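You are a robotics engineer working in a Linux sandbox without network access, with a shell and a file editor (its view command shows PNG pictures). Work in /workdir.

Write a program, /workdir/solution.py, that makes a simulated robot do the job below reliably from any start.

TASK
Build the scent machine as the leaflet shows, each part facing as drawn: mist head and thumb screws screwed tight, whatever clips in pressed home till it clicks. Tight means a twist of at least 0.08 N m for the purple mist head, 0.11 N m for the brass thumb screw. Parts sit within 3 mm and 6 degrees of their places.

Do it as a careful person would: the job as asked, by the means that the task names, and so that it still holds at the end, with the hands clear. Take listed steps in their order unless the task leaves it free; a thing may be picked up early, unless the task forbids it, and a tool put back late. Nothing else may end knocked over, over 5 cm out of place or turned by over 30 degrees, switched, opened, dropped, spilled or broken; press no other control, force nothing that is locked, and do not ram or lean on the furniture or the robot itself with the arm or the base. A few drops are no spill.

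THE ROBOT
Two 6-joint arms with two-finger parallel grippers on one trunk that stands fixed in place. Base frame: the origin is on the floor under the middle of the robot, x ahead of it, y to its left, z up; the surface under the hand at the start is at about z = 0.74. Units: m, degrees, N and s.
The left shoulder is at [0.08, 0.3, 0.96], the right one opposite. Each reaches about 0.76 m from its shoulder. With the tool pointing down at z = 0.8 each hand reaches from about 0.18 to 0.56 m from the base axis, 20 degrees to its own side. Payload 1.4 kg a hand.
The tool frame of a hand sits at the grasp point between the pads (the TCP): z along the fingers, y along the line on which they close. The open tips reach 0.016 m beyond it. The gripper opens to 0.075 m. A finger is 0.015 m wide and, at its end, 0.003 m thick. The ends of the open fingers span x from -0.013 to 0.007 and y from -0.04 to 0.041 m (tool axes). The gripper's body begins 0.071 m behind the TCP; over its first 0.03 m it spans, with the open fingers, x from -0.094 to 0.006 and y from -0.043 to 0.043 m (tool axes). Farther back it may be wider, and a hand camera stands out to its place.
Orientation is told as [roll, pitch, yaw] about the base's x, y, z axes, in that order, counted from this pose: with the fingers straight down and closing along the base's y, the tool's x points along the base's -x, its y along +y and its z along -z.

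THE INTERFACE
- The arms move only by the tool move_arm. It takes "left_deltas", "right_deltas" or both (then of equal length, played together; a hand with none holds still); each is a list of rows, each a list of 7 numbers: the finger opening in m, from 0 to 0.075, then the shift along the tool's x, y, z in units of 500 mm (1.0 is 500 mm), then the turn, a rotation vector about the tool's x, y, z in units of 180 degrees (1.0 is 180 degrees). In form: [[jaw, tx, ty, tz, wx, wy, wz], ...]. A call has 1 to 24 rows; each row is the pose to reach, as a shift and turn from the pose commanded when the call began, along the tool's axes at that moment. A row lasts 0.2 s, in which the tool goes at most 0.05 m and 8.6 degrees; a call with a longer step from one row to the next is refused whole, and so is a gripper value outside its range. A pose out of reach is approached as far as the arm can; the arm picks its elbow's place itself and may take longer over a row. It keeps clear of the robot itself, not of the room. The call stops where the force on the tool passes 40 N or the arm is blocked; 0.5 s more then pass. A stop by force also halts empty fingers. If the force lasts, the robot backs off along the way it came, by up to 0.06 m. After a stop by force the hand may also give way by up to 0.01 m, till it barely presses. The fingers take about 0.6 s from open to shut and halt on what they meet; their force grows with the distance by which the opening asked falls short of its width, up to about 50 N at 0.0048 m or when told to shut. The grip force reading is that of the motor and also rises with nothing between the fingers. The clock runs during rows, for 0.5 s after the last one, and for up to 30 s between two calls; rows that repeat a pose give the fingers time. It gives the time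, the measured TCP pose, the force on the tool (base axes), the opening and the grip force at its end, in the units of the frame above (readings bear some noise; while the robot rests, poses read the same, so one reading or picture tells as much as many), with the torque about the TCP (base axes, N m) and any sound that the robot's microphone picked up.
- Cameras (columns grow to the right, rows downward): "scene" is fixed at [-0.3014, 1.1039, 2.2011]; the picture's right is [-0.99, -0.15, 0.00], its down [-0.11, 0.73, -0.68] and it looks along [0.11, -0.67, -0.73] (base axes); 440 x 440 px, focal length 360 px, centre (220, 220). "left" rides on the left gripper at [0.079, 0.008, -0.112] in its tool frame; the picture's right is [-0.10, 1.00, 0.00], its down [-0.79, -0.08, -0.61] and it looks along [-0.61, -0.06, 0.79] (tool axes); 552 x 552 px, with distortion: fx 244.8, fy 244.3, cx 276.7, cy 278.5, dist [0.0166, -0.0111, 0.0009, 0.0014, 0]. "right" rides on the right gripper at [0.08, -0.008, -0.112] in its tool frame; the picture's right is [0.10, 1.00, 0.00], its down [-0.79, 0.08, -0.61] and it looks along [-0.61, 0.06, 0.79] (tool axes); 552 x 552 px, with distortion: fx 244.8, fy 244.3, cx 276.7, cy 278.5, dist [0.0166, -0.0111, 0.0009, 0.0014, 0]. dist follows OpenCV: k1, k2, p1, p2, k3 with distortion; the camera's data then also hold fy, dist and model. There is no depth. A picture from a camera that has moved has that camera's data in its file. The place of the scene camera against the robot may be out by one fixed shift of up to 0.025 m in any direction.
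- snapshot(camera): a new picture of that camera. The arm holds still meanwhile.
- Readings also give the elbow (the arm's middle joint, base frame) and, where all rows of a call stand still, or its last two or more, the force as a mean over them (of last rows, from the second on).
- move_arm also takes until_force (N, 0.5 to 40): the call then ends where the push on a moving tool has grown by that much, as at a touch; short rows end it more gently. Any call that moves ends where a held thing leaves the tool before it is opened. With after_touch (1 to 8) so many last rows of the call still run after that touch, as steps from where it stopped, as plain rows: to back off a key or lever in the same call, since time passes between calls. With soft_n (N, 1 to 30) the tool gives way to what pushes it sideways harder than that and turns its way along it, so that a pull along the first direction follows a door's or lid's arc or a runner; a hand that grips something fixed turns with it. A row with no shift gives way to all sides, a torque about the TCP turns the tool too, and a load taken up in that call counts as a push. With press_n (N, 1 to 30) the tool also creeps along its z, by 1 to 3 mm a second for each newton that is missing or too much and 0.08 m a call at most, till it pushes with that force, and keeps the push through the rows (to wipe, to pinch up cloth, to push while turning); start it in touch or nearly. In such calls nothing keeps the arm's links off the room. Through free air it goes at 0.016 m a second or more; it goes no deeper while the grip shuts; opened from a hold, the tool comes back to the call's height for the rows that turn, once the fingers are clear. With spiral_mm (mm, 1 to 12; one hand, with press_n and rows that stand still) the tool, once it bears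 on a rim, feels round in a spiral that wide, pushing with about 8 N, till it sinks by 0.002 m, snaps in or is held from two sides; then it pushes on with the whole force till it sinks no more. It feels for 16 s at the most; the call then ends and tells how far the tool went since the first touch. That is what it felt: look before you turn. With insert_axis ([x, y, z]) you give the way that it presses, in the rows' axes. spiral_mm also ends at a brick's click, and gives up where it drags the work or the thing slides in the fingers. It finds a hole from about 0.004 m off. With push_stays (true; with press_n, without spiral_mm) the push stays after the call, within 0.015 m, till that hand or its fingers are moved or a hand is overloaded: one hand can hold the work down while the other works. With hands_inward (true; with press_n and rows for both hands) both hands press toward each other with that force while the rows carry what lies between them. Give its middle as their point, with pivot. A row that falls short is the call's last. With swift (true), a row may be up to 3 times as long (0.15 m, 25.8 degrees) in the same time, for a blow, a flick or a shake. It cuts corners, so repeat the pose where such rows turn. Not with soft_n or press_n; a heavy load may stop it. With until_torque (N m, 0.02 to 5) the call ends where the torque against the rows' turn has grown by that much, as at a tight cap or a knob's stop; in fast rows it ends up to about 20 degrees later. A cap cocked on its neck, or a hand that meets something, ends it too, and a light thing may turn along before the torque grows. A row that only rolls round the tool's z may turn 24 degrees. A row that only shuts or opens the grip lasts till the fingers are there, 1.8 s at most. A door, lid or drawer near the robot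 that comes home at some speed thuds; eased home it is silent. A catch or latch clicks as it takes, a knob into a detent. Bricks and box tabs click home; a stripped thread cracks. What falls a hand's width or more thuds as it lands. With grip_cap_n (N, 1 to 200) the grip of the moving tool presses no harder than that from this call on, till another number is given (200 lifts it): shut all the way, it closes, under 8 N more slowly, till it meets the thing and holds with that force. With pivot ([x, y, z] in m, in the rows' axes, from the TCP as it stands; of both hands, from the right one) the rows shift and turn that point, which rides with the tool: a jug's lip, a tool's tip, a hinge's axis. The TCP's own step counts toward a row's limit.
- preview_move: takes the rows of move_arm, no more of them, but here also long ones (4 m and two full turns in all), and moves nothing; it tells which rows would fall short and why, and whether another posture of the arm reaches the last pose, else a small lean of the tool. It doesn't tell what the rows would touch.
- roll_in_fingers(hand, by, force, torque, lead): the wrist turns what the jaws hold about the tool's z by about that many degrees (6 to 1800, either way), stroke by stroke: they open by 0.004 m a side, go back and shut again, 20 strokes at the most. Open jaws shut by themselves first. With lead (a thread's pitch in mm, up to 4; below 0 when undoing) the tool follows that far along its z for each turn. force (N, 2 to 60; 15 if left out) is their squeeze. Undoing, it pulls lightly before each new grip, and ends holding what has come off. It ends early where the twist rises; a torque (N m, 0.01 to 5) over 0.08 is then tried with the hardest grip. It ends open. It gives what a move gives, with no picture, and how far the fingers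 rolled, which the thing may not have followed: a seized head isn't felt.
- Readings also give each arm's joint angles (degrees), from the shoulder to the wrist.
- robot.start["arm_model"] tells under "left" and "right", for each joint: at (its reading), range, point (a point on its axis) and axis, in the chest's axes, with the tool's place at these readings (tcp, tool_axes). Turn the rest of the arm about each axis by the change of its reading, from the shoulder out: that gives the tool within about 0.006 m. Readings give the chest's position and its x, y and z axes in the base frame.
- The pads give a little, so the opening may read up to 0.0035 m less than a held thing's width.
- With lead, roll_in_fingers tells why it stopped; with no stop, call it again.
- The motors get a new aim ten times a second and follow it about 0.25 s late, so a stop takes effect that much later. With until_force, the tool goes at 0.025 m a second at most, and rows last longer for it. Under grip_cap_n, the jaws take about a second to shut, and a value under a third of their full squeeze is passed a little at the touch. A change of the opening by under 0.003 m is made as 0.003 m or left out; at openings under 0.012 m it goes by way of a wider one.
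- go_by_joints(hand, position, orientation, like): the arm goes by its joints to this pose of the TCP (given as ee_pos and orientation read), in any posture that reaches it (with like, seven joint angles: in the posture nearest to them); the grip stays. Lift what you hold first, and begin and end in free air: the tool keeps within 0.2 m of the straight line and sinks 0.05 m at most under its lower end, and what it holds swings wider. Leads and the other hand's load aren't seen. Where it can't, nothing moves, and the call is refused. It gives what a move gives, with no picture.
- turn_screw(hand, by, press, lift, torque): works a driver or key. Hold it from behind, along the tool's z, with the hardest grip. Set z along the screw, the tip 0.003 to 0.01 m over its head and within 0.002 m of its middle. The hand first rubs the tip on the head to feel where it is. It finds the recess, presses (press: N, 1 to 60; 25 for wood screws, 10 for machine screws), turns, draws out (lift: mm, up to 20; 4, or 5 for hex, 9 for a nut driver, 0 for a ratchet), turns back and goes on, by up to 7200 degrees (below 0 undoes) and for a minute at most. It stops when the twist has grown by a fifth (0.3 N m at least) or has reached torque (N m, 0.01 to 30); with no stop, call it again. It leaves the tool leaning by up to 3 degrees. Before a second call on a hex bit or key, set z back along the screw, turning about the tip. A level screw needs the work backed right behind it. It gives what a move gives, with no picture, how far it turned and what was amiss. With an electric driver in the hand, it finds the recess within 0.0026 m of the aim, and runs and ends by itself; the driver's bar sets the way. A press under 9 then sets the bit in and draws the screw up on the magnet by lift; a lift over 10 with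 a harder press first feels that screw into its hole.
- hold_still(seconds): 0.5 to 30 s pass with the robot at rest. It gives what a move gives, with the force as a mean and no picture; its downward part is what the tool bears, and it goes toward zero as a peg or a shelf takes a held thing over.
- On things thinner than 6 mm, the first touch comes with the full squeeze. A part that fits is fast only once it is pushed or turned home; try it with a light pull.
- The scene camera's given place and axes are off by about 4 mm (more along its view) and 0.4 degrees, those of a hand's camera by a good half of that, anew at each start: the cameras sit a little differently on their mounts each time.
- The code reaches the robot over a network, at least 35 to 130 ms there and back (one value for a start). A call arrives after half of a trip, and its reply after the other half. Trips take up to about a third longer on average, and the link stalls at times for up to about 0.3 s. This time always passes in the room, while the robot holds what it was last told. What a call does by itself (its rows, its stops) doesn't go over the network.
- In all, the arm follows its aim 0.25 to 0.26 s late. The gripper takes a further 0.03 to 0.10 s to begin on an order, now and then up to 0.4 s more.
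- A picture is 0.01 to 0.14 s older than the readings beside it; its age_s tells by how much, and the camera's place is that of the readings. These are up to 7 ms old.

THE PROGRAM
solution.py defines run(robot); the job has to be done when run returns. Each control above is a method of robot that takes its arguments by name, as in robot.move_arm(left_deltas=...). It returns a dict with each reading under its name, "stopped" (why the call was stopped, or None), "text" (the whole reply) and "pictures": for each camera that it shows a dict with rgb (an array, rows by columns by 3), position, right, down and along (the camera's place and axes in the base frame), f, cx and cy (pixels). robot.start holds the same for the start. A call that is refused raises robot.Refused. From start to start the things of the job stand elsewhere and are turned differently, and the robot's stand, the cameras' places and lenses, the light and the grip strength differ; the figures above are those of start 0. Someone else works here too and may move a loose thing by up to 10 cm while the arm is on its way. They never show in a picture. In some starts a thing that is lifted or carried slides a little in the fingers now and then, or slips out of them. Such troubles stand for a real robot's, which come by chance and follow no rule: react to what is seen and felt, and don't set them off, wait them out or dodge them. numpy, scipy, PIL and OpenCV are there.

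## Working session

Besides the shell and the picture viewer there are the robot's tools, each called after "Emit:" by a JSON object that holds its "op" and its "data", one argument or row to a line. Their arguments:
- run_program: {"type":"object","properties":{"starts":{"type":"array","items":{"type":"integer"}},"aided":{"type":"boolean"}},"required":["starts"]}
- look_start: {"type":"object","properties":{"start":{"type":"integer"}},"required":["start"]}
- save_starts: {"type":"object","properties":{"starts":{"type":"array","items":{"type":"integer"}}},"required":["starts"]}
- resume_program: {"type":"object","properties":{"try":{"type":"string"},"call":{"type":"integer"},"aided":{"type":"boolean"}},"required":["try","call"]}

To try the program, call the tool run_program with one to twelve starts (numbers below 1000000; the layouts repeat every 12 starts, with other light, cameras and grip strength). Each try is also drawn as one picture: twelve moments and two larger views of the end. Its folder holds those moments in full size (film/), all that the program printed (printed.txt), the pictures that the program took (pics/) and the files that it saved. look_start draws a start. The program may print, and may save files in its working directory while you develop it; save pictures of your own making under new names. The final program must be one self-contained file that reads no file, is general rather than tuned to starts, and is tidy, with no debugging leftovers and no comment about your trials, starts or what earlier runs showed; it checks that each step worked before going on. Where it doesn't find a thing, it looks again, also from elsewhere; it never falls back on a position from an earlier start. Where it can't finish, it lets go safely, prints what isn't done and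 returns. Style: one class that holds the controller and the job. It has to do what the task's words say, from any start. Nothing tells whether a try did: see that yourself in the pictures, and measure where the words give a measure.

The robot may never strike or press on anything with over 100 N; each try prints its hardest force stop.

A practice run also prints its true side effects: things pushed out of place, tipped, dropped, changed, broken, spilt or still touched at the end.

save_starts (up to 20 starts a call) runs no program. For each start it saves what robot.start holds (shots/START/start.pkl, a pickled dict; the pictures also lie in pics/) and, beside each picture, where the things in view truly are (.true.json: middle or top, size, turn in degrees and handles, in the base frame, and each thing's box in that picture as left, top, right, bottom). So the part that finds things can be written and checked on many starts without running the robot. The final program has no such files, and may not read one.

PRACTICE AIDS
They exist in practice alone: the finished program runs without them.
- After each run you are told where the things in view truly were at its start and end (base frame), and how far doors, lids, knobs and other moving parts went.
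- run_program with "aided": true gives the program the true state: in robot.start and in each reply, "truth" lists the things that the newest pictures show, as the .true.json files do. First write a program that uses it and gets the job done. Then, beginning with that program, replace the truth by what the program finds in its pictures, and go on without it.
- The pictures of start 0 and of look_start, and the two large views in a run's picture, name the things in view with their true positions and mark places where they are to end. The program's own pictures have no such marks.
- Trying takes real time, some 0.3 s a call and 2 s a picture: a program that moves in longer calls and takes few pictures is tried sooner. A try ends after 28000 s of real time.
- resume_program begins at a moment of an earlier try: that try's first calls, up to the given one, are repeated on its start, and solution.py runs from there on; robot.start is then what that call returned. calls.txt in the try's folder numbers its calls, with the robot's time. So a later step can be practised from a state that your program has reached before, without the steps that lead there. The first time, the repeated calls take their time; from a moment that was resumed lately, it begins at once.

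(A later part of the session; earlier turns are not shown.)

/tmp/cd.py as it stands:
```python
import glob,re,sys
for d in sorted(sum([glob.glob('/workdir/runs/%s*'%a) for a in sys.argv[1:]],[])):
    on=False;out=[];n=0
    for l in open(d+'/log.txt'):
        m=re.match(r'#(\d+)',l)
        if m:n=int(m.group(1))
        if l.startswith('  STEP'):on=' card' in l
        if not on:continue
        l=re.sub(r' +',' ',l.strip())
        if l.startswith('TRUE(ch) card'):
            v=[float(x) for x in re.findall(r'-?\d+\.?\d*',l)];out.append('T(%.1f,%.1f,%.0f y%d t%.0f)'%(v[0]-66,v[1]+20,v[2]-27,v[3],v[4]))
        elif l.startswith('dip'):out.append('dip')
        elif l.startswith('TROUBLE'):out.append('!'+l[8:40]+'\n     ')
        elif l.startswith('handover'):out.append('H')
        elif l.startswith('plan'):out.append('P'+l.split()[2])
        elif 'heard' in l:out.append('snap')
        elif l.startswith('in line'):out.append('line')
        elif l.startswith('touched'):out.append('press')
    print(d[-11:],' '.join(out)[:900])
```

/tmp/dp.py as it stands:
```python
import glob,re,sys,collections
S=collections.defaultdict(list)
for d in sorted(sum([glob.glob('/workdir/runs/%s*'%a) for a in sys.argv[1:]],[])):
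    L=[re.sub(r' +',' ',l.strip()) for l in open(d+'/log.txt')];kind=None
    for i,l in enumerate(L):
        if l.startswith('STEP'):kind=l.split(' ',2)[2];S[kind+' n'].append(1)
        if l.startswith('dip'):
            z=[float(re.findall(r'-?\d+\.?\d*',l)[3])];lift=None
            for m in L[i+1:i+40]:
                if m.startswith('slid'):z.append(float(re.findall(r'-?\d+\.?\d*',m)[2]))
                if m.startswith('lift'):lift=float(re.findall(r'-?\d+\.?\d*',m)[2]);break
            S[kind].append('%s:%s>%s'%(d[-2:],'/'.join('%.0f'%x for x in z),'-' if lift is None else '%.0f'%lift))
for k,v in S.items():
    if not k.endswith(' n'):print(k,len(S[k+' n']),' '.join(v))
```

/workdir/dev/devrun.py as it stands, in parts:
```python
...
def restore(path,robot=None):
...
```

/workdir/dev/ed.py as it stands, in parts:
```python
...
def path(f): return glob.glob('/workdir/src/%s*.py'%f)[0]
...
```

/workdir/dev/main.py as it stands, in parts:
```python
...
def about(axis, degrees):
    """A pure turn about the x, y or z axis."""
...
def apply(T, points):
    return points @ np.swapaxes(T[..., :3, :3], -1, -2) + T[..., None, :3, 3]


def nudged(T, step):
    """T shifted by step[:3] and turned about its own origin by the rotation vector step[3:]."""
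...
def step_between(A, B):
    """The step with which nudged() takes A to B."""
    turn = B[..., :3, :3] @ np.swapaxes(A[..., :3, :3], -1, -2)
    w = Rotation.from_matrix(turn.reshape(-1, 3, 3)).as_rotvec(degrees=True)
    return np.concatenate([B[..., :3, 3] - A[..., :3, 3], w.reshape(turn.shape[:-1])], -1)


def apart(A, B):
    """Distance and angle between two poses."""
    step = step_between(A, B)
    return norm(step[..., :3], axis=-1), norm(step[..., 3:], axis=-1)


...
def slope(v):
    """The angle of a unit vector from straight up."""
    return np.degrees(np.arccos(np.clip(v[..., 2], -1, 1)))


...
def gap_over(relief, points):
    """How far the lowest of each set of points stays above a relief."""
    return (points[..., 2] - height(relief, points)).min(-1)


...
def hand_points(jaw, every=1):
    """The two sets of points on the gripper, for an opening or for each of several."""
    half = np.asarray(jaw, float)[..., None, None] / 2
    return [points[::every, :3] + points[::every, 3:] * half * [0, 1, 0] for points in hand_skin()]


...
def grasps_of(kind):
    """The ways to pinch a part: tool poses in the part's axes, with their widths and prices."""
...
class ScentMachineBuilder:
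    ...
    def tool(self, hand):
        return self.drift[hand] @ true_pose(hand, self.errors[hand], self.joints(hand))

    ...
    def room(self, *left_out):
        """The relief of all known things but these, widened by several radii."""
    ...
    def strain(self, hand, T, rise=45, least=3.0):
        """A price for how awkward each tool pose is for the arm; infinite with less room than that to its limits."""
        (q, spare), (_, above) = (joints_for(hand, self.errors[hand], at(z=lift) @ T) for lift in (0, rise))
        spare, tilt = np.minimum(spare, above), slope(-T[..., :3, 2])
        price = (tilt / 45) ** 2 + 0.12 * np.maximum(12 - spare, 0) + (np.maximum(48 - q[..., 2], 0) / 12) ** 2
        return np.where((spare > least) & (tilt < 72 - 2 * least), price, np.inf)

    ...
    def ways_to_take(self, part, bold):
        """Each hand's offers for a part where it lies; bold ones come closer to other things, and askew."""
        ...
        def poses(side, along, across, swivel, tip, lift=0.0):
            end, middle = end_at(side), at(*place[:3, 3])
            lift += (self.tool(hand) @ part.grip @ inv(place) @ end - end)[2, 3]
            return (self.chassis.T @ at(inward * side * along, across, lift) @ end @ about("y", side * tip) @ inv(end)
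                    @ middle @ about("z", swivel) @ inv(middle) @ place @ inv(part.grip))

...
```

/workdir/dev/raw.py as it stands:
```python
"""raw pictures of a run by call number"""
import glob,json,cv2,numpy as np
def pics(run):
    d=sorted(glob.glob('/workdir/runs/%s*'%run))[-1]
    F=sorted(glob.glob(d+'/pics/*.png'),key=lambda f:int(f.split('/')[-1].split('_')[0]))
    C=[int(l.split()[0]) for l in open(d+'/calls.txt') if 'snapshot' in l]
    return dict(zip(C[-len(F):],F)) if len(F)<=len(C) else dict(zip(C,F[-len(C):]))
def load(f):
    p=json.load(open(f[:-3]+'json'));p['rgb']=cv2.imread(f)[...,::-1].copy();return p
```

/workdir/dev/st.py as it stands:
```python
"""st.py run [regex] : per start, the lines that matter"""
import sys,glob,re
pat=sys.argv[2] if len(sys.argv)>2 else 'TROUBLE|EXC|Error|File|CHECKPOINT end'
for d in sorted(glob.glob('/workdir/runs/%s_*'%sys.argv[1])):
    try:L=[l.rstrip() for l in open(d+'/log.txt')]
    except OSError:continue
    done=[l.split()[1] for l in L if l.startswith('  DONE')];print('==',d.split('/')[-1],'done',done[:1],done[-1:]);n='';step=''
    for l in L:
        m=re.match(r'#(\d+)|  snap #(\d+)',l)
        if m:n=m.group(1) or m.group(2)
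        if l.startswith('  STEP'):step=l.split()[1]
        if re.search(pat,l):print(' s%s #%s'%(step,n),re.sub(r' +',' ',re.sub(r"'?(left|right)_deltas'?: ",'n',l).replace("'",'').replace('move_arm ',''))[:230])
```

```bash
cd /workdir; cp /tmp/sol_dev.py solution.py; cat solution.py; cp -r src src_053
```

```text
import sys;sys.path.insert(0,'/workdir/dev')
from devrun import *
def run(robot):
    Dev(Spy(robot)).go(-1,99)
    import resource;open('log.txt','a').write('RSS %d MB\n'%(resource.getrusage(0).ru_maxrss/1024))
```

Emit:
{"op": "run_program", "data": {
  "starts": [87,88,89,90,91,92,93,94,95],
  "aided": true
}}

```text
start 87: the program ran to its end; ended at 2971 s after 1802 calls; force stops 0; side effects: none; picture: runs/053_start87/film.png
truly, at the start (base frame, m): scent machine chassis middle [0.537, -0.105, 0.784], turned 160.0 degrees; black fan middle [0.662, -0.35, 0.746], turned -56.0 degrees; yellow air filter middle [0.396, -0.413, 0.768], turned -89.0 degrees; air pump middle [0.661, -0.455, 0.765], turned 24.0 degrees; square oil bottle middle [0.562, -0.358, 0.769], turned 97.0 degrees; white suction tube middle [0.378, -0.536, 0.769], turned 54.0 degrees; white cover middle [0.572, 0.185, 0.794], turned -90.0 degrees; blue cell middle [0.447, 0.219, 0.753], turned 13.0 degrees; blue cell middle [0.381, 0.219, 0.756], turned 96.0 degrees; blue cell middle [0.398, 0.351, 0.747], turned 167.0 degrees; blue cell middle [0.478, 0.268, 0.756], turned -90.0 degrees; red cell strap middle [0.467, 0.13, 0.751], turned 0.0 degrees; green circuit card middle [0.496, -0.32, 0.75], turned 71.0 degrees; orange air bridge middle [0.578, -0.502, 0.753], turned 88.0 degrees; purple mist head middle [0.517, -0.433, 0.761], turned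 -5.0 degrees; brass thumb screw middle [0.368, -0.355, 0.758], turned -166.0 degrees
truly, at the end (base frame, m): scent machine chassis middle [0.401, -0.113, 0.784], turned -92.0 degrees; white cover middle [0.401, -0.114, 0.791], turned -92.0 degrees; purple mist head middle [0.423, -0.182, 0.804], turned -71.0 degrees; brass thumb screw middle [0.45, -0.081, 0.819], turned -143.0 degrees; brass thumb screw middle [0.349, -0.208, 0.819], turned 172.0 degrees; silver nozzle middle [0.423, -0.182, 0.829], turned 118.0 degrees; black timer wheel middle [0.352, -0.157, 0.827], turned -159.0 degrees; machine fittings board middle [0.496, -0.411, 0.763], turned -89.0 degrees; machine parts board middle [0.504, 0.185, 0.745], turned -90.0 degrees

start 88: the program ran to its end; ended at 2799 s after 1658 calls; force stops 1, the hardest at 40 N; side effects: none; picture: runs/053_start88/film.png
truly, at the start (base frame, m): scent machine chassis middle [0.559, -0.075, 0.784], turned -162.0 degrees; black fan middle [0.434, -0.394, 0.763], turned 92.0 degrees; yellow air filter middle [0.455, -0.375, 0.768], turned -90.0 degrees; air pump middle [0.712, -0.359, 0.765], turned -33.0 degrees; square oil bottle middle [0.551, -0.335, 0.769], turned 39.0 degrees; white suction tube middle [0.408, -0.515, 0.763], turned -135.0 degrees; white cover middle [0.623, 0.238, 0.794], turned -92.0 degrees; blue cell middle [0.569, 0.388, 0.747], turned -13.0 degrees; blue cell middle [0.483, 0.367, 0.758], turned 60.0 degrees; blue cell middle [0.4, 0.166, 0.754], turned -161.0 degrees; blue cell middle [0.377, 0.193, 0.747], turned 116.0 degrees; red cell strap middle [0.517, 0.187, 0.751], turned -2.0 degrees; green circuit card middle [0.571, -0.237, 0.746], turned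 169.0 degrees; orange air bridge middle [0.705, -0.229, 0.747], turned -178.0 degrees; purple mist head middle [0.496, -0.34, 0.761], turned 14.0 degrees; brass thumb screw middle [0.575, -0.481, 0.758], turned -87.0 degrees
truly, at the end (base frame, m): scent machine chassis middle [0.432, -0.087, 0.784], turned -87.0 degrees; white cover middle [0.432, -0.087, 0.791], turned -87.0 degrees; purple mist head middle [0.46, -0.153, 0.804], turned -102.0 degrees; brass thumb screw middle [0.389, -0.185, 0.819], turned 22.0 degrees; brass thumb screw middle [0.478, -0.05, 0.819], turned -137.0 degrees; silver nozzle middle [0.46, -0.153, 0.829], turned 121.0 degrees; black timer wheel middle [0.387, -0.134, 0.827], turned -10.0 degrees; machine fittings board middle [0.552, -0.375, 0.763], turned -90.0 degrees

start 89: the program ran to its end; ended at 2874 s after 1730 calls; force stops 0; side effects: none; picture: runs/053_start89/film.png
truly, at the start (base frame, m): scent machine chassis middle [0.604, -0.113, 0.784], turned -119.0 degrees; yellow air filter middle [0.44, -0.427, 0.768], turned -90.0 degrees; air pump middle [0.712, -0.397, 0.765], turned -30.0 degrees; square oil bottle middle [0.556, -0.516, 0.769], turned -12.0 degrees; white suction tube middle [0.604, -0.409, 0.769], turned -67.0 degrees; white cover middle [0.622, 0.185, 0.794], turned -90.0 degrees; blue cell middle [0.519, 0.247, 0.758], turned 119.0 degrees; blue cell middle [0.4, 0.329, 0.747], turned 175.0 degrees; blue cell middle [0.46, 0.046, 0.754], turned -84.0 degrees; blue cell middle [0.393, 0.175, 0.752], turned -153.0 degrees; red cell strap middle [0.517, 0.13, 0.751], turned 0.0 degrees; green circuit card middle [0.524, -0.383, 0.75], turned 167.0 degrees; orange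 air bridge middle [0.55, -0.343, 0.753], turned -5.0 degrees; purple mist head middle [0.41, -0.239, 0.755], turned 88.0 degrees; silver nozzle middle [0.392, 0.094, 0.749], turned 103.0 degrees; black timer wheel middle [0.478, 0.18, 0.753], turned 76.0 degrees
truly, at the end (base frame, m): scent machine chassis middle [0.44, -0.08, 0.784], turned -91.0 degrees; white cover middle [0.439, -0.079, 0.791], turned -91.0 degrees; brass thumb screw middle [0.39, -0.175, 0.819], turned -33.0 degrees; brass thumb screw middle [0.488, -0.047, 0.819], turned -109.0 degrees; silver nozzle middle [0.463, -0.149, 0.829], turned 28.0 degrees; black timer wheel middle [0.392, -0.124, 0.827], turned -139.0 degrees; machine fittings board middle [0.54, -0.428, 0.763], turned -90.0 degrees

start 90: the program ran to its end; ended at 2275 s after 1406 calls; force stops 0; side effects: none; picture: runs/053_start90/film.png
truly, at the start (base frame, m): scent machine chassis middle [0.52, 0.075, 0.784], turned 175.0 degrees; black fan middle [0.413, -0.368, 0.76], turned 175.0 degrees; yellow air filter middle [0.453, -0.225, 0.768], turned -90.0 degrees; air pump middle [0.593, -0.132, 0.771], turned 96.0 degrees; square oil bottle middle [0.637, -0.323, 0.769], turned -56.0 degrees; white suction tube middle [0.562, -0.183, 0.769], turned 133.0 degrees; white cover middle [0.622, 0.385, 0.794], turned -90.0 degrees; blue cell middle [0.395, 0.401, 0.747], turned 104.0 degrees; blue cell middle [0.465, 0.413, 0.753], turned 43.0 degrees; blue cell middle [0.386, 0.533, 0.747], turned 24.0 degrees; red cell strap middle [0.488, 0.236, 0.745], turned 88.0 degrees; green circuit card middle [0.392, -0.082, 0.744], turned -141.0 degrees; orange air bridge middle [0.65, -0.261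, 0.753], turned 173.0 degrees; purple mist head middle [0.514, -0.179, 0.761], turned -34.0 degrees; brass thumb screw middle [0.696, -0.083, 0.752], turned 30.0 degrees; brass thumb screw middle [0.399, -0.219, 0.752], turned -164.0 degrees
truly, at the end (base frame, m): scent machine chassis middle [0.441, 0.113, 0.784], turned -88.0 degrees; white cover middle [0.441, 0.113, 0.791], turned -88.0 degrees; brass thumb screw middle [0.488, 0.148, 0.819], turned -8.0 degrees; brass thumb screw middle [0.396, 0.015, 0.819], turned 138.0 degrees; silver nozzle middle [0.469, 0.046, 0.829], turned -126.0 degrees; black timer wheel middle [0.395, 0.066, 0.827], turned -176.0 degrees; machine parts board middle [0.56, 0.387, 0.745], turned -90.0 degrees

start 91: the program ran to its end; ended at 2802 s after 1734 calls; force stops 0; side effects: none; picture: runs/053_start91/film.png
truly, at the start (base frame, m): scent machine chassis middle [0.536, -0.005, 0.784], turned -30.0 degrees; black fan middle [0.612, -0.446, 0.766], turned -31.0 degrees; air pump middle [0.692, -0.396, 0.771], turned -61.0 degrees; square oil bottle middle [0.622, -0.238, 0.769], turned -156.0 degrees; white suction tube middle [0.404, -0.195, 0.763], turned -110.0 degrees; white cover middle [0.622, 0.285, 0.794], turned -90.0 degrees; blue cell middle [0.47, 0.402, 0.758], turned 136.0 degrees; blue cell middle [0.438, 0.316, 0.755], turned 161.0 degrees; blue cell middle [0.448, 0.121, 0.747], turned 0.0 degrees; blue cell middle [0.528, 0.368, 0.756], turned -90.0 degrees; red cell strap middle [0.517, 0.23, 0.751], turned 0.0 degrees; green circuit card middle [0.534, -0.181, 0.744], turned 4.0 degrees; orange air bridge middle [0.557, -0.287, 0.753], turned 35.0 degrees;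 purple mist head middle [0.605, -0.348, 0.761], turned 152.0 degrees; brass thumb screw middle [0.704, -0.175, 0.752], turned 98.0 degrees; brass thumb screw middle [0.403, -0.322, 0.752], turned -86.0 degrees
truly, at the end (base frame, m): scent machine chassis middle [0.436, 0.02, 0.784], turned -88.0 degrees; white cover middle [0.436, 0.021, 0.791], turned -88.0 degrees; brass thumb screw middle [0.392, -0.078, 0.819], turned 60.0 degrees; brass thumb screw middle [0.483, 0.056, 0.819], turned -107.0 degrees; silver nozzle middle [0.464, -0.046, 0.828], turned 145.0 degrees; black timer wheel middle [0.391, -0.027, 0.827], turned 34.0 degrees; machine parts board middle [0.554, 0.284, 0.745], turned -90.0 degrees; machine fittings board middle [0.582, -0.338, 0.763], turned -88.0 degrees

start 92: the program ran to its end; ended at 2563 s after 1556 calls; force stops 0; side effects: none; picture: runs/053_start92/film.png
truly, at the start (base frame, m): scent machine chassis middle [0.506, 0.051, 0.784], turned -93.0 degrees; black fan middle [0.401, -0.284, 0.76], turned 106.0 degrees; yellow air filter middle [0.471, -0.297, 0.768], turned -90.0 degrees; air pump middle [0.53, -0.134, 0.765], turned -171.0 degrees; square oil bottle middle [0.61, -0.298, 0.769], turned 176.0 degrees; white suction tube middle [0.464, -0.255, 0.769], turned 48.0 degrees; white cover middle [0.622, 0.349, 0.794], turned -89.0 degrees; blue cell middle [0.393, 0.465, 0.747], turned -81.0 degrees; blue cell middle [0.467, 0.429, 0.756], turned -89.0 degrees; blue cell middle [0.386, 0.295, 0.747], turned 133.0 degrees; blue cell middle [0.546, 0.496, 0.747], turned 0.0 degrees; red cell strap middle [0.518, 0.292, 0.751], turned 1.0 degrees; green circuit card middle [0.448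, -0.121, 0.744], turned -113.0 degrees; orange air bridge middle [0.617, -0.184, 0.753], turned -9.0 degrees; purple mist head middle [0.686, -0.133, 0.755], turned -12.0 degrees; brass thumb screw middle [0.663, -0.352, 0.758], turned 167.0 degrees
truly, at the end (base frame, m): scent machine chassis middle [0.437, 0.086, 0.784], turned -90.0 degrees; white cover middle [0.437, 0.086, 0.791], turned -90.0 degrees; brass thumb screw middle [0.485, 0.12, 0.819], turned -161.0 degrees; brass thumb screw middle [0.388, -0.009, 0.819], turned -24.0 degrees; silver nozzle middle [0.461, 0.018, 0.829], turned -112.0 degrees; black timer wheel middle [0.389, 0.042, 0.827], turned 11.0 degrees; machine parts board middle [0.553, 0.348, 0.745], turned -89.0 degrees

start 93: the program ran to its end; ended at 1043 s after 644 calls; force stops 0; side effects: none; picture: runs/053_start93/film.png
truly, at the start (base frame, m): scent machine chassis middle [0.532, -0.069, 0.784], turned 109.0 degrees; black fan middle [0.639, -0.338, 0.766], turned -105.0 degrees; yellow air filter middle [0.453, -0.375, 0.768], turned -90.0 degrees; air pump middle [0.709, -0.322, 0.765], turned -132.0 degrees; square oil bottle middle [0.499, -0.34, 0.769], turned -159.0 degrees; white suction tube middle [0.501, -0.288, 0.769], turned -125.0 degrees; white cover middle [0.622, 0.235, 0.794], turned -90.0 degrees; blue cell middle [0.396, 0.297, 0.753], turned -176.0 degrees; blue cell middle [0.471, 0.349, 0.758], turned -90.0 degrees; blue cell middle [0.456, 0.251, 0.753], turned -18.0 degrees; blue cell middle [0.489, 0.074, 0.747], turned -179.0 degrees; red cell strap middle [0.519, 0.199, 0.751], turned 166.0 degrees; green circuit card middle [0.703, -0.407, 0.746], turned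 90.0 degrees; orange air bridge middle [0.578, -0.381, 0.753], turned -35.0 degrees; purple mist head middle [0.61, -0.466, 0.761], turned -133.0 degrees; brass thumb screw middle [0.398, -0.253, 0.752], turned 115.0 degrees
truly, at the end (base frame, m): scent machine chassis middle [0.441, -0.075, 0.784], turned -90.0 degrees; black fan middle [0.641, -0.338, 0.766], turned -104.0 degrees; yellow air filter middle [0.455, -0.376, 0.768], turned -89.0 degrees; air pump middle [0.709, -0.322, 0.765], turned -132.0 degrees; square oil bottle middle [0.501, -0.341, 0.769], turned -158.0 degrees; white cover middle [0.623, 0.235, 0.794], turned -90.0 degrees; blue cell middle [0.427, 0.0, 0.763], turned -89.0 degrees; blue cell middle [0.402, 0.0, 0.763], turned -89.0 degrees; blue cell middle [0.478, 0.0, 0.763], turned -89.0 degrees; blue cell middle [0.453, 0.0, 0.763], turned -89.0 degrees; red cell strap middle [0.519, 0.199, 0.751], turned 166.0 degrees; green circuit card middle [0.724, -0.39, 0.744], turned 56.0 degrees; orange air bridge middle [0.58, -0.381, 0.753], turned -34.0 degrees; purple mist head middle [0.612, -0.467, 0.761], turned -133.0 degrees; brass thumb screw middle [0.398, -0.253, 0.752], turned 115.0 degrees; brass thumb screw middle [0.414, -0.458, 0.752], turned 54.0 degrees

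start 94: the program ran to its end; ended at 2727 s after 1639 calls; force stops 0; side effects: none; picture: runs/053_start94/film.png
truly, at the start (base frame, m): scent machine chassis middle [0.566, -0.055, 0.784], turned -6.0 degrees; black fan middle [0.451, -0.322, 0.766], turned 74.0 degrees; yellow air filter middle [0.403, -0.375, 0.768], turned -90.0 degrees; air pump middle [0.443, -0.374, 0.771], turned 125.0 degrees; square oil bottle middle [0.538, -0.33, 0.769], turned -90.0 degrees; white suction tube middle [0.649, -0.228, 0.763], turned 72.0 degrees; white cover middle [0.572, 0.235, 0.794], turned -90.0 degrees; blue cell middle [0.343, 0.294, 0.752], turned 147.0 degrees; blue cell middle [0.422, 0.252, 0.753], turned -147.0 degrees; blue cell middle [0.43, 0.378, 0.747], turned 1.0 degrees; blue cell middle [0.478, 0.318, 0.756], turned -90.0 degrees; red cell strap middle [0.467, 0.18, 0.751], turned 0.0 degrees; green circuit card middle [0.345, -0.269, 0.745], turned 75.0 degrees; brass thumb screw middle [0.624, -0.339, 0.758], turned 33.0 degrees; brass thumb screw middle [0.356, -0.496, 0.752], turned 110.0 degrees; silver nozzle middle [0.41, 0.09, 0.749], turned -70.0 degrees
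truly, at the end (base frame, m): scent machine chassis middle [0.406, -0.076, 0.784], turned -90.0 degrees; white cover middle [0.406, -0.076, 0.791], turned -90.0 degrees; brass thumb screw middle [0.454, -0.043, 0.819], turned -180.0 degrees; brass thumb screw middle [0.357, -0.172, 0.819], turned 75.0 degrees; silver nozzle middle [0.43, -0.144, 0.829], turned 101.0 degrees; black timer wheel middle [0.359, -0.121, 0.827], turned 79.0 degrees; machine fittings board middle [0.503, -0.376, 0.763], turned -90.0 degrees; machine parts board middle [0.505, 0.234, 0.745], turned -90.0 degrees

start 95: the program ran to its end; ended at 3656 s after 2246 calls; force stops 0; side effects: none; picture: runs/053_start95/film.png
truly, at the start (base frame, m): scent machine chassis middle [0.587, 0.073, 0.784], turned -116.0 degrees; black fan middle [0.572, -0.387, 0.746], turned 6.0 degrees; yellow air filter middle [0.453, -0.225, 0.768], turned -90.0 degrees; air pump middle [0.597, -0.138, 0.771], turned -80.0 degrees; square oil bottle middle [0.657, -0.304, 0.769], turned 72.0 degrees; white suction tube middle [0.415, -0.221, 0.773], turned 169.0 degrees; white cover middle [0.622, 0.385, 0.794], turned -90.0 degrees; blue cell middle [0.521, 0.528, 0.747], turned 10.0 degrees; blue cell middle [0.452, 0.288, 0.753], turned -99.0 degrees; blue cell middle [0.565, 0.235, 0.747], turned 177.0 degrees; blue cell middle [0.419, 0.553, 0.747], turned -140.0 degrees; red cell strap middle [0.517, 0.33, 0.751], turned 0.0 degrees; green circuit card middle [0.551, -0.119, 0.75], turned -41.0 degrees; orange air bridge middle [0.509, -0.166, 0.753], turned -104.0 degrees; purple mist head middle [0.479, -0.303, 0.761], turned 25.0 degrees; brass thumb screw middle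 [0.462, -0.371, 0.752], turned 155.0 degrees
truly, at the end (base frame, m): scent machine chassis middle [0.433, 0.036, 0.784], turned -90.0 degrees; white cover middle [0.434, 0.037, 0.791], turned -89.0 degrees; brass thumb screw middle [0.481, 0.071, 0.819], turned -112.0 degrees; brass thumb screw middle [0.386, -0.06, 0.819], turned 72.0 degrees; silver nozzle middle [0.459, -0.031, 0.829], turned 44.0 degrees; black timer wheel middle [0.387, -0.009, 0.827], turned 27.0 degrees; machine parts board middle [0.557, 0.377, 0.745], turned -89.0 degrees
```

```bash
cd /workdir; python3 dev/st.py 053 | cut -c1-900; python3 /tmp/cd.py 053 | cut -c1-700; python3 /tmp/dp.py 053; grep -h "sides" runs/053*/log.txt | python3 -c "
import sys,re,numpy as np
m=[]
for l in sys.stdin:
    v=[float(x) for x in re.findall(r'-?\d+\.?\d*',l)];m.append(v[0]-max(v[1:]))
print(len(m),np.round(np.sort(m)[:15],2))"; grep -c "TRAY MOVED" runs/053*/log.txt; grep -h "follow cover" runs/053*/log.txt | head -20
```

```text
== 053_start87 done ['0'] ['17']
 s2 #242  TROUBLE the cell is not where it was
 s7 #736  TROUBLE the fan does not sit in its place
 s15 #1490  TROUBLE the screw does not go in
 s17 #1800  CHECKPOINT end call 1800 clock 2967 real 2303 cpu 222
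== 053_start88 done ['0'] ['17']
 s1 #261  TROUBLE the cell does not sit in its place
 s1 #280  TROUBLE the fingers shut to 31 mm on the cell
 s17 #1604  TROUBLE the nozzle has to be taken in another way
 s17 #1656  CHECKPOINT end call 1656 clock 2795 real 2247 cpu 272
== 053_start89 done ['0'] ['17']
 s14 #1173  TROUBLE the screw does not sit in its place
 s17 #1728  CHECKPOINT end call 1728 clock 2869 real 2339 cpu 254
== 053_start90 done ['0'] ['17']
 s0 #158  TROUBLE the cell is not where it was
 s17 #1404  CHECKPOINT end call 1404 clock 2271 real 1759 cpu 201
== 053_start91 done ['0'] ['17']
 s4 #496  TROUBLE the right hand did not get through its move (stopped in row 10 (right hand): the held thing left the tool; the commanded pose is now the measured one)
 s4 #513  TROUBLE the fingers shut to 0 mm on the card
 s17 #1691  TROUBLE the nozzle is not where it was
 s17 #1732  CHECKPOINT end call 1732 clock 2796 real 2233 cpu 222
== 053_start92 done ['0'] ['17']
 s16 #1471  TROUBLE the wheel is not where it was
 s17 #1554  CHECKPOINT end call 1554 clock 2558 real 1896 cpu 192
== 053_start93 done ['0'] ['3']
 s #126  TROUBLE the right hand did not get through its move (stopped in row 6 (right hand): the held thing left the tool; the commanded pose is now the measured one)
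 s4 #454  TROUBLE the fingers shut to 0 mm on the card
 s4 #462  TROUBLE the fingertips cannot get at the card
 s4 #470  TROUBLE the fingertips cannot get at the card
 s4 #482  TROUBLE the fingertips cannot get at the card
 s4 #490  TROUBLE the fingertips cannot get at the card
 s4 #498  TROUBLE the fingertips cannot get at the card
 s4 #506  TROUBLE the fingertips cannot get at the card
 s4 #514  TROUBLE the fingertips cannot get at the card
 s4 #522  TROUBLE the fingertips cannot get at the card
 s4 #530  TROUBLE the fingertips cannot get at the card
 s4 #538  TROUBLE the fingertips cannot get at the card
 s4 #546  TROUBLE the fingertips cannot get at the card
 s4 #554  TROUBLE the fingertips cannot get at the card
 s4 #562  TROUBLE the fingertips cannot get at the card
 s4 #570  TROUBLE the fingertips cannot get at the card
 s4 #578  TROUBLE the fingertips cannot get at the card
 s4 #586  TROUBLE the fingertips cannot get at the card
 s4 #594  TROUBLE the fingertips cannot get at the card
 s4 #602  TROUBLE the fingertips cannot get at the card
 s4 #610  TROUBLE the fingertips cannot get at the card
 s4 #618  TROUBLE the fingertips cannot get at the card
 s4 #626  TROUBLE the fingertips cannot get at the card
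 s4 #634  TROUBLE the fingertips cannot get at the card
 s4 #642  TROUBLE the fingertips cannot get at the card
 s4 #642  EXC Traceback (most recent call last):
 s4 #642  File "/workdir/dev/devrun.py", line 51, in go
 s4 #642  File "/workdir/dev/devrun.py", line 47, in complete
 s4 #642  File "/workdir/dev/main.py", line 2632, in complete
== 053_start94 done ['0'] ['17']
 s0 #194  TROUBLE the cell does not sit in its place
 s0 #216  TROUBLE the fingers shut to 0 mm on the cell
 s4 #529  TROUBLE the card is held the wrong way round
 s17 #1593  TROUBLE the nozzle has to be taken in another way
 s17 #1637  CHECKPOINT end call 1637 clock 2723 real 2065 cpu 241
== 053_start95 done ['0'] ['17']
 s1 #193  TROUBLE the left hand did not get through its move (stopped in row 10 (left hand): the held thing left the tool; the commanded pose is now the measured one)
 s3 #348  TROUBLE the cell does not sit in its place
 s4 #421  TROUBLE the card is held the wrong way round
 s4 #448  TROUBLE the fingers shut to 0 mm on the card
 s7 #650  TROUBLE the fan is not where it was
 s8 #791  TROUBLE the bottle cannot be put in as it is held
 s14 #1309  TROUBLE the screw does not go in
 s14 #1474  TROUBLE the screw does not go in
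 s16 #2005  TROUBLE the wheel does not go in
 s16 #2138  TROUBLE the wheel does not go in
 s17 #2244  CHECKPOINT end call 2244 clock 3651 real 2859 cpu 242
053_start87 P8.07 H H T(-1.2,-2.8,15 y0 t0) dip snap T(-1.1,-4.8,-1 y-1 t3)
053_start88 P8.04 H H T(-0.2,-4.5,14 y0 t0) snap T(-0.2,-4.5,-1 y0 t1)
053_start89 P9.60 H H T(-0.5,-5.9,15 y0 t1) dip snap T(0.4,-4.8,0 y0 t2)
053_start90 P6.31 H T(-1.4,-5.1,15 y0 t0) snap T(0.6,-5.2,-1 y0 t1)
053_start91 P7.65 H !the right hand did not get throu
      P8.44 !the fingers shut to 0 mm on the 
      P9.84 H T(0.2,-4.3,12 y-1 t0) dip T(2.3,-2.4,17 y-1 t0) dip T(-1.8,-3.3,12 y0 t0) dip snap T(-0.8,-5.3,0 y-1 t3)
053_start92 P6.22 H T(0.5,-5.8,13 y0 t0) dip snap T(-0.6,-3.9,0 y0 t3)
053_start93 P22.09 !the fingers shut to 0 mm on the 
      Pinf !the fingertips cannot get at the
      Pinf !the fingertips cannot get at the
      Pinf !the fingertips cannot get at the
      Pinf !the fingertips cannot get at the
      Pinf !the fingertips cannot get at the
      Pinf !the fingertips cannot get at the
      Pinf !the fingertips cannot get at the
      Pinf !the fingertips cannot get at the
      Pinf !the fingertips cannot get at the
      Pinf !the fingertips cannot get at the
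      Pinf !the fingertips cannot get at the
      Pinf !the fingertips cannot get at the
      Pinf !the fingertips cannot get at the
      Pinf !the fingertips cannot get at the
      Pinf !the fingertips cannot get at the
      Pinf !the fingertips cannot get at the
      Pinf !the fingertips cannot get at the
      Pinf !the fingertips cannot get at the
      Pinf !the fingertips cannot get at the
    
053_start94 P8.76 H H !the card is held the wrong way r
      P8.83 H T(0.0,-4.0,14 y0 t1) snap T(0.0,-4.0,-1 y0 t1)
053_start95 P8.07 !the card is held the wrong way r
      P7.56 !the fingers shut to 0 mm on the 
      P7.29 H T(0.0,-4.0,13 y-1 t0) dip T(-3.0,-7.0,9 y-1 t1) dip snap T(0.0,-5.0,0 y-1 t3)
cell 36 87:11/11/7/3>3 88:10/10/6/2>1 91:15/14/9/11>9 91:12/11/8/9>9 91:11/11/6/7>6 91:10/10/6/4>4 92:10/9/6/4>3 94:8/4/5/4>4
card 9 87:6/6/5/3>2 89:6/6/5/3>3 91:12/11/11/9>9 91:10/10/11/8>8 91:6/6/4/3>4 92:5/5/4/2>1 95:11/10/12/8>8 95:5/5/4/2>3
fan 8 87:15/14/14/13>13 87:13/13/13/12>11 87:16/8/8/7>7 87:17/11/7/5>6 87:10/10/6/1>1 88:9/9/3/-1>-1 89:8/8/4/-1>-1 90:8/8/2/-1>-1 91:9/9/8/-2>-2 92:8/7/2/-1>-1 95:9/9/2/-0>-1
bottle 8 88:4/5/5/5>4 90:13/1/1/-1>-1 95:8/9/5/5>5 95:9/8/5/5>5
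pump 8 89:10/5/3/-1>-1 90:15/1/1/-2>-1 95:-2/-2/-1/-3>-3
filter 8 92:9/9/4/0>0
77 [-8.40e+02 -6.37e+02 -5.35e+02 -5.06e+02 -4.73e+02 -4.63e+02 -4.20e+02
 -4.04e+02 -9.00e-02 -5.00e-02 -2.00e-02  0.00e+00  1.00e-02  1.00e-02
  4.00e-02]
runs/053_start87/log.txt:2
runs/053_start88/log.txt:5
runs/053_start89/log.txt:1
runs/053_start90/log.txt:1
runs/053_start91/log.txt:0
runs/053_start92/log.txt:0
runs/053_start93/log.txt:5
runs/053_start94/log.txt:1
runs/053_start95/log.txt:1
  follow cover (0.9545041128692405, 495.0576021651489, ([ 0.54,  2.85, -3.2 , -0.23, -0.15, -0.16]))
  follow cover (0.8682221025175868, 622.9044031665499, ([-0.83, -0.93, -0.33,  0.04, -0.18,  0.43]))
  follow cover (0.9411204297593035, 577.0151077228159, ([-1.62,  1.08, -1.25, -0.27, -0.09,  0.25]))
  follow cover (0.18388624745154486, 538.9017728087449, ([-0.57, -9.64, -8.58, -3.36, -2.09, -2.8 ]))
  follow cover (0.9306132186037192, 568.1966126756056, ([-2.49,  3.09, -0.9 ,  0.01, -0.35,  0.48]))
  follow cover (0.9180629199320665, 674.1388789219319, ([-3.88, -3.48, -0.58, -0.05, -0.09,  0.22]))
  follow cover (0.939377167346117, 627.964812764712, ([-0.85,  0.09, -0.51,  0.26, -0.36,  0.09]))
  follow cover (0.8410345573224504, 623.8092560002931, ([-0.89, -0.62, -0.9 ,  0.47, -0.37, -0.07]))
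  follow cover (0.9238405617032607, 606.0617957260175, ([-1.73, -0.49, -0.17, -0.09, -0.64,  0.32]))
  follow cover (0.891985708421387, 691.0694385605899, ([-0.88, -0.77, -0.47,  0.23, -0.11, -0.16]))
  follow cover (0.8955636960121118, 630.2342109791875, ([ 0.08, -1.42,  0.38,  0.23, -0.37, -0.18]))
  follow cover (0.8562799180858862, 610.2010000512419, ([-0.26,  2.71,  1.75,  0.24, -0.36,  0.19]))
  follow cover (0.9627885670130748, 408.9750159242062, ([-0.28, -1.96, -3.46, -0.27,  0.11,  0.48]))
  follow cover (0.9196959634535874, 622.9326605190472, ([-0.29, -1.52, -1.39, -0.27, -0.29,  0.02]))
  follow cover (0.8190469543815775, 627.2000715096126, ([-0.18,  0.49, -0.54, -0.23, -0.27,  0.11]))
  follow cover (0.9264345884974395, 622.848302589716, ([ 0.1 , -1.54, -0.83,  0.3 , -0.56,  0.06]))
  follow cover (0.9398412035709751, 641.5230918201187, ([-0.96,  1.79,  0.45, -0.13, -0.4 , -0.75]))
```

```bash
cd /workdir; grep -h -B2 "TRAY MOVED" runs/053*/log.txt | grep -v "^--" | sed 's/\([0-9]\.[0-9][0-9]\)[0-9]*/\1/g' | cut -c1-150; grep -c "  tray " runs/053*/log.txt; python3 dev/lg.py 053_start93 440 462 'settled|register|bear|vote|spot|rose|  held|by machine'
```

```text
  anchor left 0.36 1976.06 [-2.1   0.09  1.34  0.43 -0.89  0.07]
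  tray parts tray (0.61, 556.59, ([-45.88,  -4.16, -16.75,  -1.19, -14.7 ,   1.62]))
  TRAY MOVED ['cover']
  anchor left 0.35 1014.34 [ 2.24 -2.98  1.51  0.43  0.07 -0.15]
  tray parts tray (0.88, 448.03, ([45.01,  5.88,  0.51, -0.03,  0.01, -1.2 ]))
  TRAY MOVED ['cover']
  anchor right 0.44 354.52 [ 1.38  0.4  -0.73  0.2  -0.19 -0.04]
  tray fittings tray (0.63, 363.98, ([ 4.65,  0.71, -1.78,  0.1 ,  0.09,  0.27]))
  TRAY MOVED ['filter', 'fan', 'bottle', 'mist head', 'screw']
  anchor right 0.42 1122.21 [-1.47 -0.31 -0.31 -0.47  0.07  0.54]
  tray parts tray (0.95, 410.83, ([ 80.88,  12.88, -35.12,  11.68, -10.66,  -1.05]))
  TRAY MOVED ['cover', 'strap', 'wheel']
  anchor right 0.41 1377.74 [ 0.57  0.46 -1.9   0.1  -0.93  0.52]
  tray fittings tray (0.65, 1374.09, ([-6.28, -1.76,  0.24, -0.33, -0.08, -0.35]))
  TRAY MOVED ['filter', 'fan', 'bottle', 'mist head', 'screw']
  anchor left 0.14 823.75 [-2.46  1.16  0.53  0.33 -0.17  0.23]
  tray parts tray (0.64, 1213.08, ([-70.86, -10.93,  -1.37,  -0.07,  -0.15,  -0.42]))
  TRAY MOVED []
  anchor left 0.43 1406.16 [-0.54  3.28 -0.12 -1.05 -0.63 -0.1 ]
  tray parts tray (0.80, 1393.40, ([-7.43,  0.67, -0.35,  0.15,  0.02,  0.75]))
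  TRAY MOVED ['wheel']
  anchor right 0.44 851.72 [-0.4  -0.29 -0.   -0.59 -0.03  0.04]
  tray parts tray (0.63, 791.44, ([ 4.37,  5.94,  3.78,  0.47,  0.46, -0.01]))
  TRAY MOVED ['cover', 'strap', 'wheel']
  anchor left 0.34 632.40 [-0.04  0.64 -1.95  0.17  0.33  0.31]
  tray parts tray (0.82, 664.26, ([ 7.1 ,  6.8 , -1.21,  0.69, -0.26, -0.16]))
  TRAY MOVED ['cover', 'cell']
  anchor left 0.39 690.17 [-0.34 -0.09 -0.1  -0.05 -0.14 -0.57]
  tray parts tray (0.63, 695.14, ([ 1.95,  5.29, -1.17,  0.39,  0.28,  1.01]))
  TRAY MOVED ['cover', 'cell', 'cell', 'strap', 'nozzle']
  anchor right 0.44 426.40 [-3.12  0.    0.03  0.31 -1.04  0.5 ]
  tray fittings tray (0.70, 431.09, ([ 4.93,  0.22, -1.41, -0.02,  0.27,  0.81]))
  TRAY MOVED ['filter', 'fan', 'bottle', 'tube', 'bridge', 'mist head']
  anchor right 0.40 386.92 [ 2.52 -0.75 -0.63  0.38  0.32 -0.09]
  tray fittings tray (0.73, 397.62, ([-3.3 , -3.73,  0.81, -0.2 ,  0.05, -0.74]))
  TRAY MOVED ['filter', 'fan', 'bottle', 'tube', 'bridge', 'mist head']
  anchor right 0.35 425.11 [-3.08 -0.92  1.26 -0.   -0.76  0.16]
  tray fittings tray (0.70, 425.72, ([ 3.42,  4.52, -1.1 , -0.04,  0.17,  0.79]))
  TRAY MOVED ['filter', 'fan', 'bottle', 'tube', 'bridge', 'mist head']
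  anchor right 0.37 384.16 [ 1.54 -0.27  0.08  0.54  0.35  0.17]
  tray fittings tray (0.70, 395.66, ([-1.83, -6.36, -0.02,  0.48,  0.23, -0.09]))
  TRAY MOVED ['filter', 'fan', 'bottle', 'tube', 'bridge', 'mist head']
  anchor left 0.32 523.44 [ 0.52  1.27 -1.53  0.04  0.11  0.28]
  tray parts tray (0.71, 506.91, ([ 2.48,  5.86, 30.4 , 28.51, -2.34, -0.48]))
  TRAY MOVED []
  anchor left 0.42 818.86 [-2.44  2.87 -1.54  0.54 -0.2  -0.04]
  tray parts tray (0.73, 865.73, ([ 4.24, -7.83,  0.99,  0.02, -0.13,  1.79]))
  TRAY MOVED ['cover', 'strap', 'nozzle']
runs/053_start87/log.txt:6
runs/053_start88/log.txt:20
runs/053_start89/log.txt:3
runs/053_start90/log.txt:1
runs/053_start91/log.txt:0
runs/053_start92/log.txt:0
runs/053_start93/log.txt:17
runs/053_start94/log.txt:1
runs/053_start95/log.txt:1
441 DONE 3 cell
441 CHECKPOINT s4 call 441 clock 761 real 828 cpu 167
441 STEP 4 card
443 anchor right 0.6 381.9 [ 0.3 2.3 0.0 -0.6 0.1 -1.0]
445 anchor right 0.7 557.0 [-2.8 -1.4 1.4 0.4 -0.1 0.0]
445 examine card 1.09 0.76 [-0.25 -1.59 0.22 0.52 -0.24 0.14]
445 anew (1.09, 0.76, ([-0.1 , -1.63, 0.13, 0.54, -0.26, 0.1]))
445 anew (1.1, 0.76, ([ 0. , -1.61, 0.01, 0.54, -0.25, 0.1]))
445 plan card 22.0 bold right 2 38 [-5.0 7.2 -0. ] tilts 49.5 90.0 z 27.0 [inf, inf, inf, 25.6, 22.1]
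447 anchor right 0.5 182.5 [-1. 3.2 -0.5 0.5 0.4 0.4]
447 before card 0.00 0.00 [0. 0. 0. 0. 0. 0.]
#454 t783 r {n2, grip_cap_n: 45} F[-2.0, -0.3, 2.5] w0.0 g36
454 TROUBLE the fingers shut to 0 mm on the card
460 anchor right 0.5 390.4 [ 1.0 -1.0 -0.9 0.6 0.1 -0. ]
462 anchor right 0.5 555.8 [-1.1 -2.1 1.6 0.2 0.4 0.0]
462 examine card 0.63 0.49 [ 6.21 0.83 2.72 1.35 -8.82 1.76]
462 anew (0.67, 0.45, ([ 2.83, -2.81, 8.66, 121.85, -73.17, -13.8]))
462 anew (0.89, 0.65, ([ 24.2 , 17.46, -3.69, -16.99, -2.06, -33.3]))
462 plan card inf bold left [] 50 [ 0. 1.5 -12. ] tilts 90.1 180.0 z 27.0 [inf, inf, inf, inf]
462 TROUBLE the fingertips cannot get at the card
```

View /workdir/pics/m.png

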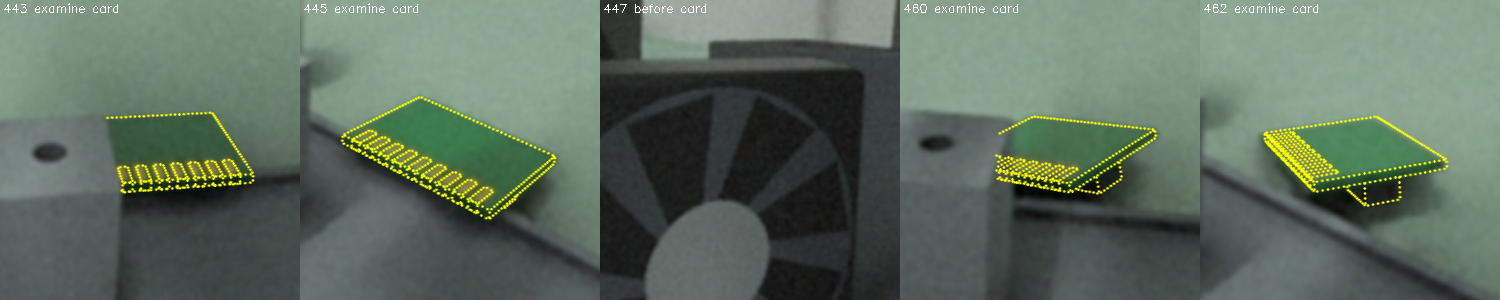

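```bash
cd /workdir/dev; cat > /tmp/c2.py <<'E'
import sys;sys.path.insert(0,'/workdir/dev')
from rv import *
b=restore('/workdir/runs/053_start93/ck_s4.pkl');b.true=b.save=lambda *a:None
part=[p for p in b.parts if p.kind=='card'][0];print(step_between(np.eye(4),part.T),part.T[:3,:3].round(2))
print({k:step_between(np.eye(4),t.T)[[0,1,5]].round() for k,t in b.large.items() if t.T is not None})
# reach table: tip at z=5, radius vs pitch, azimuth
for az in (0,30,60,90):
    o=[]
    for pitch in (0,10,20,30,40,50,60):
        r=np.arange(450,800,5.0);T=at(80+r,-300,5)@about('z',az)@about('y',-pitch)@DOWN@at(z=-16)
        ok=np.isfinite(b.strain('right',T));g=gap_over(np.zeros(MAP_SIZE),apply(T[0],hand_points(50)[1]))
        o.append('%d:%s(g%d)'%(pitch,r[ok].max() if ok.any() else '-',g))
    print('az',az,' '.join(o))
T0=part.T;part.T=nudged(T0,[24.2,17.46,-3.69,-16.99,-2.06,-33.3]);print(part.T.round(2))
G=grasps_of('card')
for lean,sw in product((0,-12,12),(0,-15,15,-30,30)):
    T=part.T@G.poses@(at(z=8-abs(lean)/6)@about('x',lean));T[:,:3,:3]=about('z',sw)[:3,:3]@T[:,:3,:3];T=T@at(z=-8)
    s=np.isfinite(b.strain('right',T));
    if s.any():
        near,far=(apply(T[s],p) for p in hand_points(G.widths[s]+10));R=b.room(part)
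        gn,gf=gap_over(R[1],near),gap_over(R[5],far);k=np.minimum(gn+3,gf-2.5).argmax()
        print(lean,sw,s.sum(),'best near %.1f far %.1f tilt %.0f'%(gn[k],gf[k],slope(-T[s][k][:3,2])),T[s][k][:3,2].round(2),G.widths[s][k])
E
python3 /tmp/c2.py; cd ..; grep -h "  before" runs/05[13]*/log.txt | awk '{k=$2; m=$3; if($2=="mist"){m=$4}; n[k]++; if(m<0.5)b[k]++} END{for(k in n)print k,n[k],b[k]+0}' | tr '\n' ';'; grep -h "fingers shut to" runs/04[78]*/log.txt runs/05[13]*/log.txt | awk '{print $NF, $6}' | sort | tr '\n' ';'
```

```text
[ 695.01 -411.19   10.9    74.37   74.36   64.94] [[ 0.01  0.12  0.99]
 [ 1.    0.01 -0.01]
 [-0.01  0.99 -0.12]]
{'chassis': array([433., -76., -90.]), 'cover': array([618., 237., -89.]), 'fittings tray': array([ 545., -378.,  -90.]), 'parts tray': array([546., 234., -90.]), 'leaflet': array([886.,  12., -89.])}
az 0 0:460.0(g29) 10:500.0(g28) 20:550.0(g26) 30:595.0(g23) 40:635.0(g20) 50:675.0(g13) 60:705.0(g-15)
az 30 0:465.0(g29) 10:500.0(g28) 20:540.0(g26) 30:580.0(g23) 40:620.0(g20) 50:655.0(g13) 60:680.0(g-15)
az 60 0:480.0(g29) 10:500.0(g28) 20:525.0(g26) 30:545.0(g23) 40:565.0(g20) 50:580.0(g13) 60:600.0(g-15)
az 90 0:500.0(g29) 10:500.0(g28) 20:500.0(g26) 30:495.0(g23) 40:485.0(g20) 50:465.0(g13) 60:-(g-15)
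[[   0.55    0.16    0.82  719.21]
 [   0.79    0.22   -0.58 -393.73]
 [  -0.27    0.96   -0.      7.21]
 [   0.      0.      0.      1.  ]]
0 0 12 best near -10.5 far -29.7 tilt 61 [ 0.63 -0.61 -0.48] 50
0 -15 7 best near -1.6 far -49.5 tilt 64 [ 0.69  0.58 -0.44] 38
0 15 23 best near -9.2 far -28.0 tilt 52 [ 0.66 -0.43 -0.62] 50
0 -30 24 best near 3.7 far -28.2 tilt 54 [ 0.73  0.34 -0.59] 38
0 30 27 best near -16.0 far -20.4 tilt 52 [ 0.75 -0.24 -0.62] 50
-12 0 20 best near -3.9 far -23.7 tilt 49 [ 0.63 -0.41 -0.66] 50
-12 -15 10 best near -5.5 far -18.3 tilt 58 [ 0.59 -0.61 -0.53] 50
-12 15 24 best near -3.9 far -17.7 tilt 49 [ 0.71 -0.23 -0.66] 50
-12 -30 9 best near 1.9 far -49.7 tilt 65 [ 0.71  0.56 -0.43] 38
-12 30 24 best near -3.9 far -4.3 tilt 49 [ 0.75 -0.04 -0.66] 50
12 0 7 best near -4.3 far -36.6 tilt 65 [ 0.68  0.6  -0.43] 38
12 -15 27 best near 0.7 far -14.4 tilt 45 [ 0.66  0.28 -0.7 ] 38
12 15 16 best near -12.1 far -39.3 tilt 66 [ 0.68 -0.6  -0.41] 50
12 -30 36 best near -2.6 far -6.2 tilt 45 [ 0.7  0.1 -0.7] 38
12 30 26 best near -11.4 far -37.5 tilt 57 [ 0.71 -0.44 -0.55] 50
mist 24 0;fan 20 1;wheel 23 1;cell 125 4;pump 15 0;strap 16 0;card 73 3;tube 15 0;bridge 16 0;filter 15 0;nozzle 22 2;screw 39 2;cover 17 0;bottle 16 0;chassis 25 0;card 0;card 0;card 0;card 0;card 0;card 0;card 10;card 10;card 11;card 13;card 14;card 18;card 27;card 43;card 53;card 55;card 55;card 9;card 9;cell 0;cell 0;cell 0;cell 0;cell 0;cell 0;cell 0;cell 1;cell 11;cell 19;cell 30;cell 30;cell 30;cell 30;cell 31;cell 57;cell 57;fan 0;fan 0;fan 0;fan 0;fan 0;head 0;nozzle 0;wheel 0;wheel 22;wheel 4;
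```

```bash
cd /workdir/dev; cat > /tmp/c3.py <<'E'
import sys;sys.path.insert(0,'/workdir/dev')
from rv import *
b=restore('/workdir/runs/053_start93/ck_s4.pkl');b.true=b.save=lambda *a:None
part=[p for p in b.parts if p.kind=='card'][0];G=grasps_of('card');T0=part.T
print([(p.kind,p.T[:3,3].round()) for p in b.parts if p.T is not None and p.T[1,3]<-200])
def best(tag):
    t=time.time();o=[]
    for bold in (False,True):
        h=b.ways_to_take(part,bold)['right'];c=G.prices+h.cost;g=c.argmin()
        o.append('%.1f w%d dir%s y%s'%(c[g],G.widths[g],h.tool[g][:3,2].round(2),h.tool[g][:3,1].round(2)) if np.isfinite(c[g]) else 'inf')
    print(tag,o,'%.1fs'%(time.time()-t))
best('as is')
L=[p for p in b.parts if p.T is not None and p.T[1,3]<-200 and p is not part];keep=[p.T for p in L]
for p in L:
    if apart(p.T,T0)[0]<200:
        T=p.T;p.T=None;best('-'+p.kind);p.T=T
for p in L:p.T=None
best('-all')
part.T=nudged(T0,[24.2,17.46,-3.69,-16.99,-2.06,-33.3]);best('pushed -all')
for p,T in zip(L,keep):p.T=T
for d in (-60,-40,-20,20,40):
    part.T=at(0,d)@T0;best('shift %d'%d)
E
python3 /tmp/c3.py
```

```text
[('card', array([ 695., -411.,   11.])), ('filter', array([ 445., -377.,   28.])), ('fan', array([ 631., -341.,   26.])), ('bottle', array([ 491., -342.,   29.])), ('pump', array([ 704., -325.,   24.])), ('tube', array([ 493., -291.,   29.])), ('bridge', array([ 570., -384.,   13.])), ('mist head', array([ 601., -469.,   22.])), ('screw', array([ 402., -461.,   13.])), ('screw', array([ 390., -255.,   11.]))]
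as is ['inf', '8.8 w50 dir[ 0.65 -0.19 -0.73] y[ 0.27  0.96 -0.01]'] 0.3s
-fan ['inf', '8.8 w50 dir[ 0.65 -0.19 -0.73] y[ 0.27  0.96 -0.01]'] 0.2s
-pump ['inf', '8.8 w50 dir[ 0.65 -0.19 -0.73] y[ 0.27  0.96 -0.01]'] 0.2s
-bridge ['inf', '8.8 w50 dir[ 0.65 -0.19 -0.73] y[ 0.27  0.96 -0.01]'] 0.2s
-mist head ['inf', '8.8 w50 dir[ 0.65 -0.19 -0.73] y[ 0.27  0.96 -0.01]'] 0.2s
-all ['inf', '8.8 w50 dir[ 0.65 -0.19 -0.73] y[ 0.27  0.96 -0.01]'] 0.2s
pushed -all ['inf', 'inf'] 0.1s
shift -60 ['3.5 w50 dir[ 0.68 -0.01 -0.73] y[ 0.01  1.   -0.01]', '3.5 w50 dir[ 0.68 -0.01 -0.73] y[ 0.01  1.   -0.01]'] 0.2s
shift -40 ['3.7 w50 dir[ 0.68 -0.01 -0.73] y[ 0.01  1.   -0.01]', '3.7 w50 dir[ 0.68 -0.01 -0.73] y[ 0.01  1.   -0.01]'] 0.2s
shift -20 ['inf', '5.7 w50 dir[ 0.65 -0.19 -0.73] y[ 0.27  0.96 -0.01]'] 0.2s
shift 20 ['6.1 w50 dir[ 0.68 -0.01 -0.73] y[ 0.01  1.   -0.01]', '6.1 w50 dir[ 0.68 -0.01 -0.73] y[ 0.01  1.   -0.01]'] 0.2s
shift 40 ['inf', '10.5 w50 dir[ 0.67  0.19 -0.72] y[-0.13  0.98  0.14]'] 0.1s
```

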